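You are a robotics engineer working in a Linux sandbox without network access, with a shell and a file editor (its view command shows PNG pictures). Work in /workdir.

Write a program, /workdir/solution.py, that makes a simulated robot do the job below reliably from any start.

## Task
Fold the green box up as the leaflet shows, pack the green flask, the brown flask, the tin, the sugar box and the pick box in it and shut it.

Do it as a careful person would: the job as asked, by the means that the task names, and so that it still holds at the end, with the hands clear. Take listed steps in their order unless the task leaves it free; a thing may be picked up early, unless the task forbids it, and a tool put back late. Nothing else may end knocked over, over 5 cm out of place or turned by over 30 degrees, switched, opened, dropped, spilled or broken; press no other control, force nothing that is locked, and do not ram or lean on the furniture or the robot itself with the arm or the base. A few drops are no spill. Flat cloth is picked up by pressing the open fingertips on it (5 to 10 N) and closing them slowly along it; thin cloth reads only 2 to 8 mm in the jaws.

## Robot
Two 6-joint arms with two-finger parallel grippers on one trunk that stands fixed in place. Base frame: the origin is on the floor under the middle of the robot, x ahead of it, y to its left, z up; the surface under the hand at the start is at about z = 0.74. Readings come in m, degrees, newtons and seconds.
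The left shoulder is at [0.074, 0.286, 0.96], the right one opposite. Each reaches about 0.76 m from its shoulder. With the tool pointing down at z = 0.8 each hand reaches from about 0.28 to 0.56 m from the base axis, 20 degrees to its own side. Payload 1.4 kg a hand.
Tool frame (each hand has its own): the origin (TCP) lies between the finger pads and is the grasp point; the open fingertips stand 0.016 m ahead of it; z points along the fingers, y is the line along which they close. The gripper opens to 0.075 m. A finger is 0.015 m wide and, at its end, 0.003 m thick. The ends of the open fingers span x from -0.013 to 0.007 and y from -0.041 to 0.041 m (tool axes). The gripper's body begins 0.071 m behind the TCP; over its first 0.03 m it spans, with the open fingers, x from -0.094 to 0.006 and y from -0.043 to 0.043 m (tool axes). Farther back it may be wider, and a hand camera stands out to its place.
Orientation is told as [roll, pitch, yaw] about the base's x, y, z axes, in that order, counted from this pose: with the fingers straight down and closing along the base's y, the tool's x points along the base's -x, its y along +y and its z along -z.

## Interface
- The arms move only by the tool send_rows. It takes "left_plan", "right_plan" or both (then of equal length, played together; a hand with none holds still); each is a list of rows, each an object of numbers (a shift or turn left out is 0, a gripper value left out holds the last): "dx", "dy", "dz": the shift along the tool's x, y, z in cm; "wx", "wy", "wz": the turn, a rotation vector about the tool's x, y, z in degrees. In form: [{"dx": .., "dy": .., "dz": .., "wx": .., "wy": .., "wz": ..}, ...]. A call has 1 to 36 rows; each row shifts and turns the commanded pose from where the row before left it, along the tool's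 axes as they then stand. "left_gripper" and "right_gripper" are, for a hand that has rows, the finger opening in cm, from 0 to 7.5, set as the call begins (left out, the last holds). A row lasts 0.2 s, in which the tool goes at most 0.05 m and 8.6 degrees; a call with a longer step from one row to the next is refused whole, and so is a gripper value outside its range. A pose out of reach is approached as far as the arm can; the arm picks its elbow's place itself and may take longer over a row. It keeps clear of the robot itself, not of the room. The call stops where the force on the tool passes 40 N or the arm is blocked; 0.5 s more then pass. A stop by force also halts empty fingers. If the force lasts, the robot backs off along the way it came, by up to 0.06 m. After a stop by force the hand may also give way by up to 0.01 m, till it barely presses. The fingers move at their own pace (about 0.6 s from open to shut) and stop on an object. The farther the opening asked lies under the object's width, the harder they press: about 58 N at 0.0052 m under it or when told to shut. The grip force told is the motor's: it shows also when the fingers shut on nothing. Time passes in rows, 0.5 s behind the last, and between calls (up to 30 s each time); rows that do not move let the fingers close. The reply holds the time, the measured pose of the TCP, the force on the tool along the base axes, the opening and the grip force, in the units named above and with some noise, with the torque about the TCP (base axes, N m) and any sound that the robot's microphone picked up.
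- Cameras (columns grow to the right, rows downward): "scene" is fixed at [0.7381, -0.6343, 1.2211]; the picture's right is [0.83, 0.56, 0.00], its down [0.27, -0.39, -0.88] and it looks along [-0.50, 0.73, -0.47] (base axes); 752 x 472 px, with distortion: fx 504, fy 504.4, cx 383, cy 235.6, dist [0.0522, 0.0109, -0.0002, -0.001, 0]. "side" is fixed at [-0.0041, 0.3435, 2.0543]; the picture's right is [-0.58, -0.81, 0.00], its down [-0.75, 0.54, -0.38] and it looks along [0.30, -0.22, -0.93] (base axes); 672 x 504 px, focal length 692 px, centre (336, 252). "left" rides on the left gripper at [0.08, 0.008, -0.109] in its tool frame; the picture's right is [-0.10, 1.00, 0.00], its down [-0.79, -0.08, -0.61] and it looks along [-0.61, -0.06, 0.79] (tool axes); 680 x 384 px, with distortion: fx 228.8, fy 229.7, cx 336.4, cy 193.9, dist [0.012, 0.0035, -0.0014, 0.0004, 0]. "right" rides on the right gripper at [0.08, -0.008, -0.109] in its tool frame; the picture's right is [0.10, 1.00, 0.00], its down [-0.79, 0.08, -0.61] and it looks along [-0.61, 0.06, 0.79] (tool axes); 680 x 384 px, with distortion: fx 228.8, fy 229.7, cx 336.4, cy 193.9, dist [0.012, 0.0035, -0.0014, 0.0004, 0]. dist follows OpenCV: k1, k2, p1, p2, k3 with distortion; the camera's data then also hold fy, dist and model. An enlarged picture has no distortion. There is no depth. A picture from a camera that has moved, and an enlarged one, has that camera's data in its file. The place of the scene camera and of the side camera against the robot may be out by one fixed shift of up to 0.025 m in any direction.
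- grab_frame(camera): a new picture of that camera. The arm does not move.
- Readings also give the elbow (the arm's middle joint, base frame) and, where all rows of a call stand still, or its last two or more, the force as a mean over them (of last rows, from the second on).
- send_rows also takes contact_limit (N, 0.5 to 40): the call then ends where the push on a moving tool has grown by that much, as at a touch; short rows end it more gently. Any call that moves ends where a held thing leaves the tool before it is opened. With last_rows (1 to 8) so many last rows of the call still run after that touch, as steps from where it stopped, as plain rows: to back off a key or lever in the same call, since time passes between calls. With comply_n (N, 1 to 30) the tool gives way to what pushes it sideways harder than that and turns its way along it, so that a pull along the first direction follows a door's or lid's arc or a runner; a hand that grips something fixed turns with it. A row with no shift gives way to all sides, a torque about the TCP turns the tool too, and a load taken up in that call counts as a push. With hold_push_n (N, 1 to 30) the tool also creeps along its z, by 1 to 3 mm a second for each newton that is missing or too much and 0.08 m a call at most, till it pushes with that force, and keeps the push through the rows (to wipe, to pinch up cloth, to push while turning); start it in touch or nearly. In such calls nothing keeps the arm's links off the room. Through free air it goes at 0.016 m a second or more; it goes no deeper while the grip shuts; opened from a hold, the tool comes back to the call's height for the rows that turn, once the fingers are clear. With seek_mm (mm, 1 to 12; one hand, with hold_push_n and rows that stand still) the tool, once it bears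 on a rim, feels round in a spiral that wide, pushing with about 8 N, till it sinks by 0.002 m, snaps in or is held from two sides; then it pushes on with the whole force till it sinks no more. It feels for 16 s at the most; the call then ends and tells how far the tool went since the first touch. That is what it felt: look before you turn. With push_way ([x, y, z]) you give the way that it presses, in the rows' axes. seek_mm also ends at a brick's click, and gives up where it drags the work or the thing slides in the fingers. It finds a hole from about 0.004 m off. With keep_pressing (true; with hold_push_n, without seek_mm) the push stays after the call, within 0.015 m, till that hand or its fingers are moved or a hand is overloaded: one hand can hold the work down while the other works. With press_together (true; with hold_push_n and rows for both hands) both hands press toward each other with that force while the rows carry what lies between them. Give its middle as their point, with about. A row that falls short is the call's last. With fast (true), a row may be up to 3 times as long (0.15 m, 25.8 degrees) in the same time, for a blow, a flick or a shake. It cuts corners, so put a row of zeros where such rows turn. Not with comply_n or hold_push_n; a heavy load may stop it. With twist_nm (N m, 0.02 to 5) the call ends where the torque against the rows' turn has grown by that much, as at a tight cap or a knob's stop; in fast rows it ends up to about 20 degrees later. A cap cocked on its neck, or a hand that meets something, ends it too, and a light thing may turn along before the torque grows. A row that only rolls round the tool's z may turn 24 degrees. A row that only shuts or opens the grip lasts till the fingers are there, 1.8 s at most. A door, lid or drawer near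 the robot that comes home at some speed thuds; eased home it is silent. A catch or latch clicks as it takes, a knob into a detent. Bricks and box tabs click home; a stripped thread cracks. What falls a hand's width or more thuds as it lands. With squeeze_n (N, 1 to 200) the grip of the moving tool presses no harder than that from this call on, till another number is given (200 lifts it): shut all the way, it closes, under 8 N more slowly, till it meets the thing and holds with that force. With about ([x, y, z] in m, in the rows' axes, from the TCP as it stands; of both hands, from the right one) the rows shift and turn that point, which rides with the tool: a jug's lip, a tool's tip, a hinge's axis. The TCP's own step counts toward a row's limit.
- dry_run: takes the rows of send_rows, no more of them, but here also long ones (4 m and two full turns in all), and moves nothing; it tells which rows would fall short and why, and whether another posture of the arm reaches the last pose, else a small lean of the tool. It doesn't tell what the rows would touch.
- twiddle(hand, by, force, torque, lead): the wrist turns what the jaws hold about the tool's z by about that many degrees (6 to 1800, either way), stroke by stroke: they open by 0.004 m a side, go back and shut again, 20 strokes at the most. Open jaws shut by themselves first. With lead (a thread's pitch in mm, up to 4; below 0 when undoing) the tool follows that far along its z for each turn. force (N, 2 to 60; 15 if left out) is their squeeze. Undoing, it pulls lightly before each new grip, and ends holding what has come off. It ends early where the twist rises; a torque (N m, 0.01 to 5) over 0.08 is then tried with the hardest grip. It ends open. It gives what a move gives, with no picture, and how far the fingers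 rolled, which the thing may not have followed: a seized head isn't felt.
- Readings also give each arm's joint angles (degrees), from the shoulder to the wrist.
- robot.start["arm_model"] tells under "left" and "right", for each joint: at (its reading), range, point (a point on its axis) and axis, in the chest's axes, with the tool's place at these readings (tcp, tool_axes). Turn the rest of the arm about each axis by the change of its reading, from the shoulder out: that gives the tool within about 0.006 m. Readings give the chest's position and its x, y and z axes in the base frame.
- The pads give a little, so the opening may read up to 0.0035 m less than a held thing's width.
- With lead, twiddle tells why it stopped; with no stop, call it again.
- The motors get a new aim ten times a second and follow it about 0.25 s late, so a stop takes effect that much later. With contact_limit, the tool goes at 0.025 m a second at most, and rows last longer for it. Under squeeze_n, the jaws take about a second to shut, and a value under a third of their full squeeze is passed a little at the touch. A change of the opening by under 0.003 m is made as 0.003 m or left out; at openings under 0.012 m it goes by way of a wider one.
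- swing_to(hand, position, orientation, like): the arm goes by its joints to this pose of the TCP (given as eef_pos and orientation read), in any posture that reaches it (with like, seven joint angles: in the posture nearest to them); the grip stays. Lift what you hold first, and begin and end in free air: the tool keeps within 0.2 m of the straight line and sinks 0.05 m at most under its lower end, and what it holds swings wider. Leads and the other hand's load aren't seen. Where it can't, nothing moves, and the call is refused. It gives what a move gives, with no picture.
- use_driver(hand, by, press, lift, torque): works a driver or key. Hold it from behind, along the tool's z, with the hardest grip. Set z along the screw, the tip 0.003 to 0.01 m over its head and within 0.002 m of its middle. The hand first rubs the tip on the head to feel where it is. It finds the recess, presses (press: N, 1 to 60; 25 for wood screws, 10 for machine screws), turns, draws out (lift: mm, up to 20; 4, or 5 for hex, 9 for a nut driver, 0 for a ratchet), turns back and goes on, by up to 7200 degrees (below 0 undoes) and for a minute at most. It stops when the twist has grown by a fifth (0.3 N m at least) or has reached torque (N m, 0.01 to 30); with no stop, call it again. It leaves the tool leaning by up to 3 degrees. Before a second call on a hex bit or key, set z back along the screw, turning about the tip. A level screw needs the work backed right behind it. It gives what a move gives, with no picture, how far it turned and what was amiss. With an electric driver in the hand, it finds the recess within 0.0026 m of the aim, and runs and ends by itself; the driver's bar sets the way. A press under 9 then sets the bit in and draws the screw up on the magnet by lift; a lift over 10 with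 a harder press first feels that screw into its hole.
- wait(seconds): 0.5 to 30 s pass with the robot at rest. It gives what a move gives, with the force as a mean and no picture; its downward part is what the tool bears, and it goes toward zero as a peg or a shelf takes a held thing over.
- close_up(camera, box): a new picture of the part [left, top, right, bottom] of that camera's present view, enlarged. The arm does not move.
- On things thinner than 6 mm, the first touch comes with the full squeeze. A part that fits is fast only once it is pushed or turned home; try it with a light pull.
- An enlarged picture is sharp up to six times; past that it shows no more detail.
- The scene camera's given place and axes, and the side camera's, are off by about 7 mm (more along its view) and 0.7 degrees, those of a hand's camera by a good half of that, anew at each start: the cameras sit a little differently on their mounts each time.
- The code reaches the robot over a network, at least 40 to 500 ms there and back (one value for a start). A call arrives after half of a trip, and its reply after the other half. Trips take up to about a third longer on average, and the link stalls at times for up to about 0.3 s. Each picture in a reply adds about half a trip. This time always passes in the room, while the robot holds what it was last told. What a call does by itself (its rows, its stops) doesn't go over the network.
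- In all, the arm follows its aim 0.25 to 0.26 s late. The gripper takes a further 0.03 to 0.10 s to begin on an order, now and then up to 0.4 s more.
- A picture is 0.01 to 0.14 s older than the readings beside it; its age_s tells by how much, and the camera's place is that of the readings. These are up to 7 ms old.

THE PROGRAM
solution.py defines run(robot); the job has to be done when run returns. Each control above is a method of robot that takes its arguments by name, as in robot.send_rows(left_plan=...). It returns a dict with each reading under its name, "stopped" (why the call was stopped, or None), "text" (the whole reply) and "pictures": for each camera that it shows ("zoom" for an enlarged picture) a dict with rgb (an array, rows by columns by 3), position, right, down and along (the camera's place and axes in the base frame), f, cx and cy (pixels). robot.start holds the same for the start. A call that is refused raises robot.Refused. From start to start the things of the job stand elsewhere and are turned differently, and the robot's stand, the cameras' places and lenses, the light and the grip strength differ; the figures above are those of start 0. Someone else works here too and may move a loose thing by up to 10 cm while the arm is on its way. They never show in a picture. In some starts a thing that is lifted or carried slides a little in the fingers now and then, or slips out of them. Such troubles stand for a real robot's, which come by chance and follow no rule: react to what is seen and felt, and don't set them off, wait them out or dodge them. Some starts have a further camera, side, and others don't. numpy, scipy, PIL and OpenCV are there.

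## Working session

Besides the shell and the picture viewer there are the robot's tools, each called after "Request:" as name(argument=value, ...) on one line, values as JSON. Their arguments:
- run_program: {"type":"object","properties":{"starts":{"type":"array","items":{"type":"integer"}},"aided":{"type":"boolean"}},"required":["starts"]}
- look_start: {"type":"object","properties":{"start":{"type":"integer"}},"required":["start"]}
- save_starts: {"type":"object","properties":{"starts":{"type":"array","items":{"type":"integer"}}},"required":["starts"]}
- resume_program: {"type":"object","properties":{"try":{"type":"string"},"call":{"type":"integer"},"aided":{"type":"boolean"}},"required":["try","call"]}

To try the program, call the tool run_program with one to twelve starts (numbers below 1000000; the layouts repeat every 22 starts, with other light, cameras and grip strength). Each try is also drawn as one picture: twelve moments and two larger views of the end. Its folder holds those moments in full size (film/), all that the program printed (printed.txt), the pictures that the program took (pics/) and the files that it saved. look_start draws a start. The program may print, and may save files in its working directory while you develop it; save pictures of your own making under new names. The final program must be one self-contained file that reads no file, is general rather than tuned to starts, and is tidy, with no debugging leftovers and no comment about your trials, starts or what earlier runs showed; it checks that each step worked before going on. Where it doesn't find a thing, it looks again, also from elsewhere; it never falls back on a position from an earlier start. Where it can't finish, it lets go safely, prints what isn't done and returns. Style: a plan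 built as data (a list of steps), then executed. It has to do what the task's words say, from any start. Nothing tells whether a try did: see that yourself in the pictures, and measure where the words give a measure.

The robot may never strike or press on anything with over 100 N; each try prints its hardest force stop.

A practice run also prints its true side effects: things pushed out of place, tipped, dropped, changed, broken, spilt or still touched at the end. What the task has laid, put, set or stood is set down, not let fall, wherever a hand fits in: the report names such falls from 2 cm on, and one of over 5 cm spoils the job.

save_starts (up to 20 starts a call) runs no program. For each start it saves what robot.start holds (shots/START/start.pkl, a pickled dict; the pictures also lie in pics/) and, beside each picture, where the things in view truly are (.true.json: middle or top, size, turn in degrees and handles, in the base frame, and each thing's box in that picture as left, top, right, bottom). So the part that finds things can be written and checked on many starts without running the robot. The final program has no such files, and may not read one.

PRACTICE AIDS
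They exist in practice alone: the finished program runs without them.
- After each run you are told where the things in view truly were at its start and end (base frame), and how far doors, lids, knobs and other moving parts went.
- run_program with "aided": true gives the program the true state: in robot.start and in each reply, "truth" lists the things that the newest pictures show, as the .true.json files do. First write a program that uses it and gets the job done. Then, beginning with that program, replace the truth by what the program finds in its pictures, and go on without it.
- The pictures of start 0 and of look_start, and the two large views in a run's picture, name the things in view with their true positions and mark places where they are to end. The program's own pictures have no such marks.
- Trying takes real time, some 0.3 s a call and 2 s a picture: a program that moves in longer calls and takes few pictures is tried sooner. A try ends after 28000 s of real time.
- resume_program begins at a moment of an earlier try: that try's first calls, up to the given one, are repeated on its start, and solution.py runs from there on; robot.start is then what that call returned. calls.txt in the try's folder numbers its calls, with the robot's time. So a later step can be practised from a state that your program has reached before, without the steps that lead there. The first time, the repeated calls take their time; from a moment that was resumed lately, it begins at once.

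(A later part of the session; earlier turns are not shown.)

```bash
cd /workdir && cat dev/x2.py && cat src/g_folding.py
```

```text
def crease_top(self, peak=32):
    root, width = PANELS["top"].at + (-.025, 0, 0), .014
    def upright(z, gap=.006, push=2, width=width):
        return Way(tip_pose(attitude(180), root + (0, gap, z), width / 2), np.array([0, -push, 0]), .05, at=(0, width / 2, TIP[2]))
    def rolled(angle, press=20, push=6, rest=0):
        T = tip_pose(rot((1, 0, 0), angle) @ attitude(180), root + (0, -.007, THICK / 2), -.006)
        return Way(T, np.array([0, -push, -press]), .03, rest=rest, at=(0, -.004, TIP[2]))
    self.lift_edge("top")
    self.brace("right", *LID_BRACE)
    self.sweep("top", 58, stay=True)
    self.work("left", upright(.036, .002), width=width)
    self.work("left", upright(.003), rolled(0, push=2))
    self.work("left", rolled(0, rest=4), width=0, squeeze_n=17)
    for a in (8, 16, 24, peak): self.work("left", rolled(a - 4), rolled(a))
    self.dwell(6)
    self.work("left", rolled(peak / 2, 0, 0), upright(.006, .012, 0, .024), width=.024, squeeze_n=200)
    self.work("left", upright(.075, .022, 0, .024))
    self.angles["top"] = 75
    self.survey("whole", "top")
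def lock_front(self):
    def at(roll, width, z, push=0, down=0, finger=1, rest=0):
        T = tip_pose(rot((1, 0, 0), -roll) @ attitude(180), (-.02, .0832, z), width / 2)
        return Way(T, np.array([0, -push, -down]), .04, rest=rest, at=(0, finger * width / 2, TIP[2]))
    self.lift_edge("front", max(.02, .008 + LENGTHS["top"] * np.cos(np.radians(self.angles["top"] - 12))))
    self.brace("right", *LID_BRACE)
    self.sweep("front", 92, stay=True)
    roll = self.greatest(lambda angle: at(angle, .038, .044).pose, range(45, 34, -2))
    for push in (4, 5.5, 7, 8.5):
        self.work("left", at(roll, .075, .044, push, rest=1))
        if apply(inv(self.B) @ self.now("left"), (0, .0375, TIP[2]))[1] < .0852:
            break
    for width in (.062, .05, .038):
        self.work("left", at(roll, width, .044, push), width=width)
    self.work("left", at(20, .038, .044, push - 2, 2), at(0, .038, .042, 1, 4), at(0, .038, .032, 0, 4))
    for width, z in ((.028, .028), (.018, .022)):
        self.work("left", at(0, width, z, 0, 3), width=width)
    self.work("left", at(0, .027, .03, 0, 3, -1), width=.027)
    self.work("left", at(0, .027, .003, 0, 4, -1))
    for width in (.02, .012):
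        self.work("left", at(0, width, .003, finger=-1, rest=1), width=width)
    self.work("left", at(0, .009, .003, finger=-1, rest=3), width=0, squeeze_n=15)
    self.work("left", Way(rest=2), at(0, .009, .075)._replace(speed=.08), width=.03, squeeze_n=200)
    for u in (.055, -.055):
        T = tip_pose(attitude(90, 0, 0), (u, .0765, .057))
        self.work("left", Way(shifted(T, .015 * UP)), width=.012); self.settle("left")
        self.work("left", Way(T, speed=.03), Way(force=-12 * UP, rest=1))
        self.work("left", Way(force=-25 * UP, rest=1))
        self.work("left", Way(), Way(shifted(T, .015 * UP)))
    self.angles["front"] = 90
PLAN[8] = PLAN[8]._replace(action=crease_top, arguments=())
PLAN[9] = PLAN[9]._replace(action=lock_front)
# ---------------------------------------------------------------- folding

# How a panel is folded: the box's station and the view that shows the fold; the hand, its place along the crease
# and its attitude; where and how the other hand braces; the angle to bend it to and the force that this takes;
# and the angle that it should spring back to.
Fold = namedtuple("Fold", "station view hand along attitude brace peak need rest")
LID_BRACE = (-.02, -.26), (180, -10, -15)
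FOLDS = {
    "far": Fold("far", "walls", "left", -.02, (270,), ((-.03, -.19), (330, -7, -14)), 147, 3.5, 87),
    "near": Fold("near", "walls", "left", -.02, (270,), ((0, -.19), (180, -21, -21)), 147, 3.5, 87),
    "top": Fold("middle", "whole", "left", -.025, (180,), LID_BRACE, 132, 3.5, 68),
    "front": Fold("middle", "whole", "left", -.02, (180,), LID_BRACE, 92, 3.5, 90),
    "far wing": Fold("far", "wings", "left", -.215, (270,), ((-.07, -.31), (330, -10, -15)), 146, 5, 86),
    "near wing": Fold("near", "wings", "left", -.228, (255,), ((.07, -.31), (225, -15, -25)), 146, 5, 86),
    "flap": Fold("middle", "flap", "right", -.02, (180, -15, -10), ((0, 0), (180, 0, 5)), 116, 5, 66)}
LENGTHS = {"top": .0572, "front": .057}       # with what hangs on them
LOCKED = {"far": 89, "near": 89, "far front ear": 90, "near front ear": 90, "front": 90, "top": 83, "inner": 97}
SET = .58                                     # the share of a bend that stays
LIFTED = 8                                    # the angle from which a finger gets behind a panel
EARS_STOP = 138                               # where a side's ears meet the flat walls


class Folder(Bench):
    """Folds the blank. The card springs back, so each crease is bent past its angle and held there."""

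    def crease(self, name, along, **angles):
        crease = Crease(frames(np.eye(4), {**self.angles, **angles}), name, along)
        crease.length = LENGTHS.get(name, crease.length)
        return crease

    def greatest(self, at, angles):
        """The first of the angles at which the left hand reaches the pose, else the last."""
        return next((a for a in angles if self.arm["left"].joints_for(self.B @ at(a))[1] > 1), angles[-1])

    def pinch(self, name, slide=.008):
        """Takes the flat panel between its edge and its crease and rolls it up a little."""
        fold = FOLDS[name]
        crease, R = self.crease(name, fold.along), attitude(fold.attitude[0])
        side, width = np.sign(R[:, 1] @ crease.flat), crease.length + .009
        press = -20 * UP - (7 if "right" in self.braced else 4.5) * crease.flat

        def bearing(inner):
            return 0, -side * inner * width / 2, TIP[2]

        def outside(gap, z=0):
            tip = crease.at + crease.flat * (crease.length + gap) + UP * (z - THICK / 2)
            return tip_pose(rot(crease.axis, -6) @ R, tip, side * width / 2)

        def rolled(angle, z=0):
            tip = crease.at - crease.flat * .009 + UP * (z + THICK / 2)
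            return tip_pose(rot(crease.axis, angle) @ R, tip, -side * width / 2)

        def rolling(angle, rest=0):
            return Way(rolled(angle), press, rest=rest, at=bearing(np.interp(angle, (-4, -1), (.4, 1))))

        self.approach("left", outside(slide, .02), width)
        peak = self.greatest(lambda angle: rolled(angle, .01), range(42, 27, -2))
        self.work("left", Way(outside(slide), speed=.03), Way(force=-4 * UP, at=bearing(-1)),
                  Way(outside(-.001), -4 * (UP + crease.flat), .03, rest=1, at=bearing(-1)))
        self.work("left", Way(rolled(-4), press, at=bearing(.4)))
        self.work("left", Way(force=press, rest=3, at=bearing(.4)), width=crease.length - .006, squeeze_n=11)
        self.work("left", *map(rolling, range(-3, 5)))
        self.work("left", *map(rolling, (6, 9, *np.linspace(12, peak, 10))), rolling(peak, 8),
                  width=crease.length - .02, squeeze_n=13)
        self.work("left", Way(at=bearing(1)), Way(rolled(peak, .01)), Way(rolled(peak / 2, .03)), Way(rolled(0, .04)),
                  width=.075, squeeze_n=200)
        self.angles[name] = 12

    def lift_edge(self, name, slide=.008):
        """Pinches a panel up until a finger can get behind it."""
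        fold = FOLDS[name]
        self.station(fold.station)
        for _ in range(3):
            if self.angles[name] >= LIFTED:
                return
            self.brace("right", *fold.brace) if fold.hand == "left" else self.park("right")
            self.angles[name] = 0
            self.pinch(name, slide)
            self.survey(fold.view, name)
        if self.angles[name] < LIFTED:
            raise Trouble(f"the {name} panel slips from the fingers")

    def sweep(self, name, peak, stay=False):
        """Pushes a raised panel round its crease with the inside of one finger; tells how far it was bent."""
        fold = FOLDS[name]
        h, crease, R = fold.hand, self.crease(name, fold.along), attitude(*fold.attitude)
        start, need, length = self.angles[name], fold.need, crease.length
        finger = 0, np.sign(R[:, 1] @ crease.flat) * .0375, TIP[2]
        depth, clear = min(.013, length * np.sin(np.radians(start))), .015 if stay else .009

        def at(angle, gap=0):
            if angle < 89:
                tip = crease.at + crease.out(angle) * length + crease.flat * (gap + .001) - UP * depth
            else:
                tip = crease.at + crease.out(angle) * (length - .012) - crease.inward(angle) * (THICK / 2 + gap)
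            return tip_pose(R, tip, finger[1])

        def pushing(angle, speed=.05):
            force = crease.inward(angle) * need * min(1, .2 + (angle - start) / 50)
            return Way(at(angle), force - crease.out(angle) * np.interp(angle, (45, 80), (3.5, 0)), speed, at=finger)

        def reached():
            tip = apply(inv(self.B) @ self.now(h), finger) - crease.at
            return np.degrees(np.arctan2(tip @ UP, tip @ crease.flat) + THICK / 2 / (length - .012))

        self.approach(h, shifted(at(start, clear), .015 * UP), .075)
        ways, last = [Way(at(start, clear), speed=.04), pushing(start, .03)], start
        stiff = name in ("far", "near")
        for end in (peak,) if stay else (100, min(peak, EARS_STOP)) if stiff else np.linspace(100, peak, 3):
            self.work(h, *ways, *map(pushing, np.linspace(last, end, int(abs(end - last) / 15) + 2)[1:]))
            ways, last, need = [], end, np.clip(self.B[:3, :3] @ crease.inward(end) @ self.felt(h), 1, 8)
        if stay:
            return reached()
        way = crease.inward(163 if stiff else peak)
        for force in (8, 16, 21, 25, 28, 31, 33) if stiff else need + np.arange(4):
            self.work(h, Way(at(peak), way * force, .03, rest=3, at=finger),
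                      Way(at(peak - 3 * stiff), way * min(force, 8), .03, rest=1, at=finger))
            if reached() > peak - 2:
                break
        self.dwell(8)
        peak = reached()
        back = [Way(at(a, .002), crease.inward(a) * need * (a - 90) / (last - 90), .06, at=finger)
                for a in np.linspace(last, 90, 4)[1:]]
        self.work(h, *back, Way(at(90, .015)), Way(shifted(at(90, .015), .04 * UP)))
        self.angles[name] = SET * peak
        return peak

    def fold(self, name):
        """Folds a panel up, and bends it farther as long as it springs back too much."""
        fold = FOLDS[name]
        other, peak = "right" if fold.hand == "left" else "left", fold.peak
        for _ in range(3):
            if self.angles[name] > fold.rest - 4:
                break
            self.lift_edge(name)
            self.brace(other, *fold.brace)
            reached = self.sweep(name, peak)
            if other == "left":
                self.park("right")
            self.survey(fold.view, name)
            peak = np.clip(reached + (fold.rest - self.angles[name]) / SET, fold.peak - 10, fold.peak + 14)

    def turn_ear(self, name, peak=150):
        """Takes an ear between the fingers and turns it in about its crease."""
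        side = name.split()[0]
        s = 1 if side == "far" else -1
        crease, start = self.crease(name, s * .1424, **{side: 90}), self.angles[name]

        def at(angle, z=0):
            tip = crease.at + crease.out(angle) * (.039 + s * .003) + UP * z
            return tip_pose(tool(-UP, s * crease.out(max(angle, 0))), tip)

        self.approach("left", at(start, .03), .035)
        self.work("left", Way(at(start), speed=.05))
        self.work("left", Way(), width=.004)
        self.work("left", *(Way(at(angle)) for angle in np.linspace(start, peak, 12)[1:]))
        self.dwell(5)
        self.work("left", *(Way(at(angle)) for angle in np.linspace(peak, 86, 6)[1:]))
        self.work("left", Way(), Way(at(86, .04)), width=.016)
        self.angles[name] = SET * peak

    def press_ear(self, name, peak=161):
        """Presses a turned ear on toward its side wall with the shut fingers."""
        side = name.split()[0]
        s = 1 if side == "far" else -1
        crease, start = self.crease(name, s * .1454, **{side: 89}), min(self.angles[name], 83)

        def at(angle, gap=0, z=0, push=0):
            tip = crease.at + crease.out(angle) * (.034 + s * .004) - crease.inward(angle) * (.008 + gap) + UP * z
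            return Way(tip_pose(tool(-UP, s * crease.out(angle)), tip), crease.inward(angle) * push)

        self.approach("left", at(start, .009, .025).pose, 0)
        self.work("left", at(start, .009), at(start),
                  *(at(a, push=np.interp(a, (start, peak), (.5, 1.5))) for a in np.linspace(start, peak, 8)[1:]))
        self.dwell(5)
        self.work("left", *map(at, np.linspace(peak, 85, 5)[1:]), at(85, .005), at(85, .005, .035))
        self.angles[name] = SET * peak

    def square_ear(self, name):
        """Turns an ear in, or presses it on if it has been turned before."""
        self.station("middle")
        self.brace("right", *LID_BRACE)
        (self.turn_ear if self.angles[name] < 65 else self.press_ear)(name)
        self.survey("walls", name, name.split()[0])

    def fold_ear(self, name):
        """Turns an ear in until it stays nearly square."""
        for _ in range(3):
            if self.angles[name] < 78:
                self.square_ear(name)

    def lock_front(self):
        """Raises the front wall, rolls the inner wall over the ears and presses its tabs into their slots."""
        def at(roll, width, z, push=0, down=0, finger=1):
            T = tip_pose(rot((1, 0, 0), -roll) @ attitude(180), (-.02, .0832, z), width / 2)
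            return Way(T, np.array([0, -push, -down]), .04, at=(0, finger * width / 2, TIP[2]))

        self.lift_edge("front", max(.02, .008 + LENGTHS["top"] * np.cos(np.radians(self.angles["top"] - 12))))
        self.brace("right", *LID_BRACE)
        self.sweep("front", 92, stay=True)
        roll = self.greatest(lambda angle: at(angle, .038, .044).pose, range(45, 34, -2))
        for width in (.075, .062, .05, .038):
            self.work("left", at(roll, width, .044, 3), width=width)
        self.work("left", at(20, .038, .044, 2, 2), at(0, .038, .042, 1, 4), at(0, .038, .032, 0, 4))
        for width, z in ((.028, .028), (.018, .022)):
            self.work("left", at(0, width, z, 0, 3), width=width)
        self.work("left", at(0, .027, .03, 0, 3, -1), width=.027)
        if apply(self.now("left"), TIP)[2] < FLOOR + .045:
            self.work("left", at(0, .027, .003, 0, 4, -1))
            self.work("left", at(0, .02, .003, finger=-1), width=.02)
            for squeeze in (15, 30):
                self.work("left", at(0, .009, .003, finger=-1)._replace(rest=3), width=0, squeeze_n=squeeze)
        self.work("left", Way(rest=2), at(0, .009, .085)._replace(speed=.08), width=.03, squeeze_n=200)
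        self.angles.update(LOCKED if self.clicks else {"front": 52, "top": 73, "inner": 30})
        self.survey("whole", "front")
        if not self.clicks or self.angles["front"] < 80:
            self.angles.update(top=73, inner=30)
            raise Trouble("the tabs have not clicked home")
        self.angles.update(LOCKED)
        self.locked = True

    def fold_back(self, peak=72):
        """Tips the tray by its front wall over toward the lid, which stays on the table."""
        def tipped(B, angle):
            return B @ planar(0, .0011 * angle, 0) @ hinged((1, 0, 0), angle, PANELS["back"].at) @ FRONT_GRIP

        self.station("middle")
        self.park("right")
        self.grip_front()
        self.go({"left": [Way(tipped(self.B, angle), -2 * UP) for angle in (10, 20, 30, 45, 60, peak)]})
        self.dwell(6)
        to = planar(self.B[0, 3], .31, FLOOR)
        self.go({"left": [Way(tipped(blend(to, self.B, a / peak), a)) for a in np.linspace(peak, 0, 6)[1:]]})
        self.B, self.angles["back"] = to, 26
        self.release_front()
        self.survey("whole", "back")

    @staticmethod
    def behind_lid(back, lid, radius=.133, gap=0):
        """The right hand's pose with its shut fingers behind the lid, at a distance from the lid's crease."""
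        def out(angle):
            return np.array([0, -np.cos(np.radians(angle)), np.sin(np.radians(angle))])

        edge, slope = PANELS["back"].at + .053 * out(back) + .1529 * out(back + lid), max(back + lid, 60)
        tip = edge - (.1529 - radius) * out(slope) + (.0045 + gap) * out(slope - 90)
        return tip_pose(attitude(180, -25, -47), tip + (-.03, 0, 0))

    def raise_lid(self, peak=25):
        """Holds the tray and pushes the back wall upright and the lid a little over."""
        back, lid = self.angles["back"], self.angles["lid"]
        self.grip_front()
        self.carry_front(planar(self.B[0, 3], .3, FLOOR))
        self.travel("right", self.B @ self.behind_lid(back, lid, gap=.025), 0)
        self.work("right", *(Way(self.behind_lid(a, lid), speed=.08) for a in np.linspace(back, 90, 6)),
                  *(Way(self.behind_lid(90, a), speed=.08) for a in np.linspace(lid, peak, 3)[1:]))
        self.dwell(6)
        self.work("right", *(Way(self.behind_lid(a, peak * (a - 45) / 45)) for a in np.linspace(90, 45, 5)[1:]),
                  Way(self.behind_lid(45, 0, gap=.03)))
        self.angles.update(back=43, lid=7)
        self.park("right")
        self.release_front()
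        self.survey("whole", "back", "lid")
```

Request:
resume_program(try="067_start5", call=162, aided=true)

```text
start 5: the program ran to its end; ended at 533 s after 58 calls; force stops 0; side effects: kit box inner is still touched; kit box lid is still touched; picture: runs/069_start5/film.png
truly, at the start (base frame, m): green box middle [0.377, 0.145, 0.741], turned 174.0 degrees; green flask middle [0.343, -0.379, 0.758], turned -93.0 degrees; green box inside top [0.377, 0.143, 0.743], turned 174.0 degrees; brown flask middle [0.267, -0.375, 0.758], turned -93.0 degrees; tin middle [0.481, -0.341, 0.757], turned -93.0 degrees; sugar box middle [0.477, -0.431, 0.758], turned -93.0 degrees; pick box middle [0.412, -0.383, 0.757], turned -93.0 degrees; green box right lid wing middle [0.231, -0.055, 0.741], turned to 0.0 degrees (shut 90.0, open 0.0); green box right back ear middle [0.233, 0.053, 0.741], turned to 0.0 degrees (shut 90.0, open 0.0); green box lid middle [0.353, -0.065, 0.741], turned to 0.0 degrees (shut 90.0, open 0.0); green box back wall middle [0.365, 0.037, 0.741], turned to -0.0 degrees (shut 90.0, open 0.0); green box right side middle [0.245, 0.159, 0.741], turned to 0.0 degrees (shut 90.0, open 0.0); green box lid flap middle [0.342, -0.163, 0.741], turned to 0.0 degrees (shut 90.0, open 0.0); green box left lid wing middle [0.474, -0.082, 0.741], turned to 0.0 degrees (shut 90.0, open 0.0); kit goods board middle [0.374, -0.381, 0.744], turned -93.0 degrees; green box left back ear middle [0.497, 0.023, 0.741], turned to 0.0 degrees (shut 90.0, open 0.0)
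truly, at the end (base frame, m): green box middle [0.384, 0.35, 0.742], turned 179.0 degrees; green flask middle [0.343, -0.379, 0.758], turned -93.0 degrees; green box inside top [0.384, 0.348, 0.743], turned 179.0 degrees; brown flask middle [0.267, -0.375, 0.758], turned -93.0 degrees; tin middle [0.481, -0.341, 0.757], turned -93.0 degrees; sugar box middle [0.477, -0.431, 0.758], turned -93.0 degrees; pick box middle [0.412, -0.383, 0.757], turned -93.0 degrees; green box lid flap middle [0.379, 0.04, 0.741], turned to 0.1 degrees (shut 90.0, open 0.0); green box lid middle [0.381, 0.139, 0.741], turned to -0.0 degrees (shut 90.0, open 0.0); green box inner wall middle [0.386, 0.449, 0.798], turned to 72.4 degrees (shut 90.0, open 0.0); green box right front ear middle [0.307, 0.432, 0.769], turned to 84.4 degrees (shut 90.0, open 0.0); green box wall top middle [0.386, 0.471, 0.781], turned to 34.2 degrees (shut 90.0, open 0.0); green box front wall middle [0.386, 0.451, 0.76], turned to 43.3 degrees (shut 90.0, open 0.0); green box right side middle [0.276, 0.352, 0.768], turned to 87.7 degrees (shut 90.0, open 0.0); green box right lid wing middle [0.258, 0.137, 0.742], turned to 0.1 degrees (shut 90.0, open 0.0); green box left front ear middle [0.465, 0.428, 0.771], turned to 87.5 degrees (shut 90.0, open 0.0)
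truly, parts that move: green box right lid wing turns from 90 (shut) to 0 (open) degrees: 0 at the start, 0 to 0.1 on the way, 0.1 at the end; green box right back ear turns from 90 (shut) to 0 (open) degrees: 0 at the start, -27.7 to 145.9 on the way, 85.2 at the end; green box lid turns from 90 (shut) to 0 (open) degrees: 0 at the start, 0 to 0.1 on the way, -0 at the end; green box back wall turns from 90 (shut) to 0 (open) degrees: -0 at the start, -0.1 to 0.1 on the way, -0 at the end; green box right side turns from 90 (shut) to 0 (open) degrees: 0 at the start, 0 to 146.8 on the way, 87.7 at the end; green box lid flap turns from 90 (shut) to 0 (open) degrees: 0 at the start, 0 to 0.1 on the way, 0.1 at the end; green box left lid wing turns from 90 (shut) to 0 (open) degrees: 0 at the start, 0 to 0.1 on the way, 0.1 at the end; green box left back ear turns from 90 (shut) to 0 (open) degrees: 0 at the start, -13.3 to 146.7 on the way, 83.2 at the end
top=32 front=43 calls 220 sim 533 real 129
```

```bash
cd /workdir && cat runs/069_start5/trace.txt | cut -c1-260 | tail -70
```

```text
162 run STEP 8 crease the top of the front wall
163 approach L -27 168 14 e -2 -1 -2 F 0 0 -0 w74/0 box 0 -0 0   
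164 approach LOOK n99 s0.81 c0.97 k1 B 384 347 -1 box -1 -2 0  
165 approach L -27 168 14 e -2 -1 -2 F 0 -0 1 w74/0 box -1 -2 0   
166 settle L -24 170 16 e 1 1 0 F -0 0 -2 w74/0 box -1 -2 0   
167 sweep L -23 168 39 e 2 2 4 F 0 -4 -3 w75/3 box -1 -2 0 front=7 top=17 inner=28  
168 crease_top L -23 142 44 e 2 5 8 F 0 -2 -4 w15/2 box -1 -2 0 front=4 top=24 inner=59  
169 crease_top L -21 134 1 e 4 4 -1 F -1 -3 -21 w15/1 box -1 -2 0 front=0  
170 crease_top L -23 129 -0 e 2 -1 -2 F 0 -6 -19 w10/14 box -1 -2 0 inner=66  
171 crease_top L -24 130 0 e 1 -0 -2 F 0 -7 -19 w5/44 box -1 -2 0 top=34  
172 crease_top L -24 129 -0 e 1 -1 -2 F -0 -7 -19 w5/17 box -1 -2 0 top=41  
173 crease_top L -23 129 -0 e 2 -1 -2 F 0 -7 -19 w5/17 box -1 -2 0 top=49  
174 crease_top L -21 129 0 e 4 -1 -2 F 0 -6 -21 w5/16 box -1 -2 0 top=57  
175 crease_top L -21 129 0 e 4 -1 -2 F -0 -5 -20 w5/15 box -0 -2 0 top=59 inner=63  
176 crease_top L -23 152 6 e 2 5 -0 F -0 -1 -1 w24/1 box -0 -2 0 top=36 inner=40 FFE=87  
177 crease_top L -24 158 74 e 1 1 -1 F -0 -0 -0 w24/0 box -0 -2 0 top=32 inner=36  
178 survey L -67 -31 211 e 3 -1 1 F -0 0 -1 w0/42 box -0 -2 0   
179 survey LOOK n242 s0.94 c0.95 k2 top:66~1.5/32 B 383 345 -1 box 0 1 0  
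179 mark CK 9
179 run STEP 9 roll the front wall in and lock it
180 approach L -22 149 21 e -2 1 -1 F 0 -0 -1 w66/0 box 0 1 0   
181 approach LOOK n97 s0.82 c0.95 k1 B 385 347 -1 box -1 -1 0  
182 approach L -22 147 21 e -2 0 -1 F 0 -0 1 w66/0 box -1 -1 0   
183 pinch L -14 138 0 e 6 0 2 F -1 -3 -7 w66/2 box -1 -1 0 top=38 inner=42  
184 pinch L -15 92 -1 e 5 -1 -1 F -1 -6 -20 w66/1 box -1 -1 0 top=41  
185 pinch L -16 91 -1 e 4 -1 -1 F -1 -6 -20 w65/8 box -1 -1 0 top=44  
186 pinch L -16 71 0 e 4 -2 -1 F -0 -7 -20 w62/14 box -1 -1 0 front=6 top=54  
187 pinch L -12 74 -2 e 8 1 -4 F -2 -9 -19 w54/8 box -1 -1 0 front=45  
188 pinch L -19 110 39 e 1 4 -2 F -0 -1 1 w75/0 box -1 -1 0 front=21 top=32 inner=36  
189 survey L -14 109 100 e 6 3 1 F -1 -0 -1 w75/0 box -1 -1 0   
190 survey L -67 -32 211 e 3 -2 1 F -0 0 -1 w0/43 box -1 -1 0   
191 survey LOOK n241 s0.93 c0.95 k2 front:22~1.9/21 B 383 345 -1 box 0 1 0  
192 approach L -21 113 21 e -1 -0 -2 F 0 0 -0 w75/0 box 0 1 0   
193 approach LOOK n86 s0.86 c0.94 k1 B 384 346 -1 box -1 -1 0  
194 approach L -18 113 20 e 2 0 -3 F -0 -0 0 w75/0 box -1 -1 0   
195 settle L -18 113 22 e 2 -0 -1 F -0 0 -1 w75/0 box -1 -1 0   
196 sweep L -19 80 45 e 1 -2 -0 F 0 -3 -2 w75/2 box -1 -1 0 near=86 NFE=92 front=90 FFE=93  
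197 lock_front L -19 80 44 e 1 -3 -0 F -0 -4 -1 w75/1 box -1 -1 0   
198 lock_front L -19 80 45 e 1 -3 1 F -1 -4 -2 w62/1 box -1 -1 0   
199 lock_front L -20 80 47 e -0 -3 3 F -1 -4 -2 w50/0 box -1 -1 0 t2   
200 lock_front L -21 79 47 e -1 -4 3 F -0 -4 -1 w38/0 box -1 -1 0 t2   
201 lock_front L -20 82 38 e 0 -1 6 F 0 1 -8 w38/0 box -1 -1 0 NFE=95 top=46 inner=77  
202 lock_front L -20 85 35 e -0 2 7 F - w26/6 box -1 -1 0 NFE=91 inner=98 FFE=91  stopped in row 1 (left hand): the held thing left the tool; the commanded pose is now the measured one
203 lock_front L -20 86 33 e -0 3 5 F 0 0 -7 w27/2 box -1 -1 0 top=50 inner=94  
204 lock_front L -20 85 31 e -0 2 9 F 0 1 -9 w18/6 box -1 -1 0 top=53 inner=106  
205 lock_front L -19 57 28 e 1 1 -2 F 0 0 -4 w27/2 box -1 -1 0 front=88 inner=97  
206 lock_front L -20 56 2 e 0 0 -1 F -0 -0 -4 w27/2 box -1 -1 0 top=55 inner=104  
207 lock_front L -20 65 3 e -0 2 -0 F 0 -1 1 w19/2 box -1 -2 0 inner=113  
208 lock_front L -21 73 3 e -1 2 -0 F 0 -1 1 w10/4 box -1 -2 0 near=88 front=90 top=58 inner=120  
209 lock_front L -21 75 3 e -1 1 0 F 0 -1 1 w9/24 box -1 -2 0   
210 lock_front L -18 86 77 e 2 2 2 F 0 -0 -0 w30/0 box -1 -1 0 NFE=86 front=56 top=33 inner=69 FFE=87  
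211 lock_front L 49 76 72 e -6 -1 -0 F 1 0 -0 w12/0 box -1 -1 0 front=51  
212 settle L 55 77 72 e -0 0 -0 F 0 0 -0 w12/0 box -1 -1 0   
213 lock_front L 57 72 54 e 2 -5 -3 F -1 0 -10 w12/0 box -1 -1 0 NFE=88 top=36 inner=85 far=90 FFE=91  
214 lock_front L 53 72 50 e -2 -5 -7 F -1 0 -23 w12/0 box -1 -1 0   
215 lock_front L 58 74 70 e 3 -2 -2 F -1 0 1 w12/0 box -1 -1 0 NFE=86 top=34 inner=73 far=84 FFE=88  
216 lock_front L -50 75 74 e 5 -1 2 F -0 1 -2 w12/0 box -2 -1 0 front=48 inner=71  
217 settle L -53 77 72 e 2 0 0 F -0 -0 1 w12/0 box -2 -1 0   
218 lock_front L -54 74 56 e 1 -2 -1 F -0 0 -11 w12/0 box -2 -1 0 near=91 front=42 top=37 inner=87 FFE=91  
219 lock_front L -57 73 53 e -2 -4 -4 F -0 -0 -23 w12/0 box -2 -1 0 NFE=88  
220 lock_front L -52 79 72 e 3 2 0 F -1 -1 3 w12/0 box -2 -1 0 near=88 NFE=84 top=34 inner=73 FFE=88  
220 mark CK 10
```

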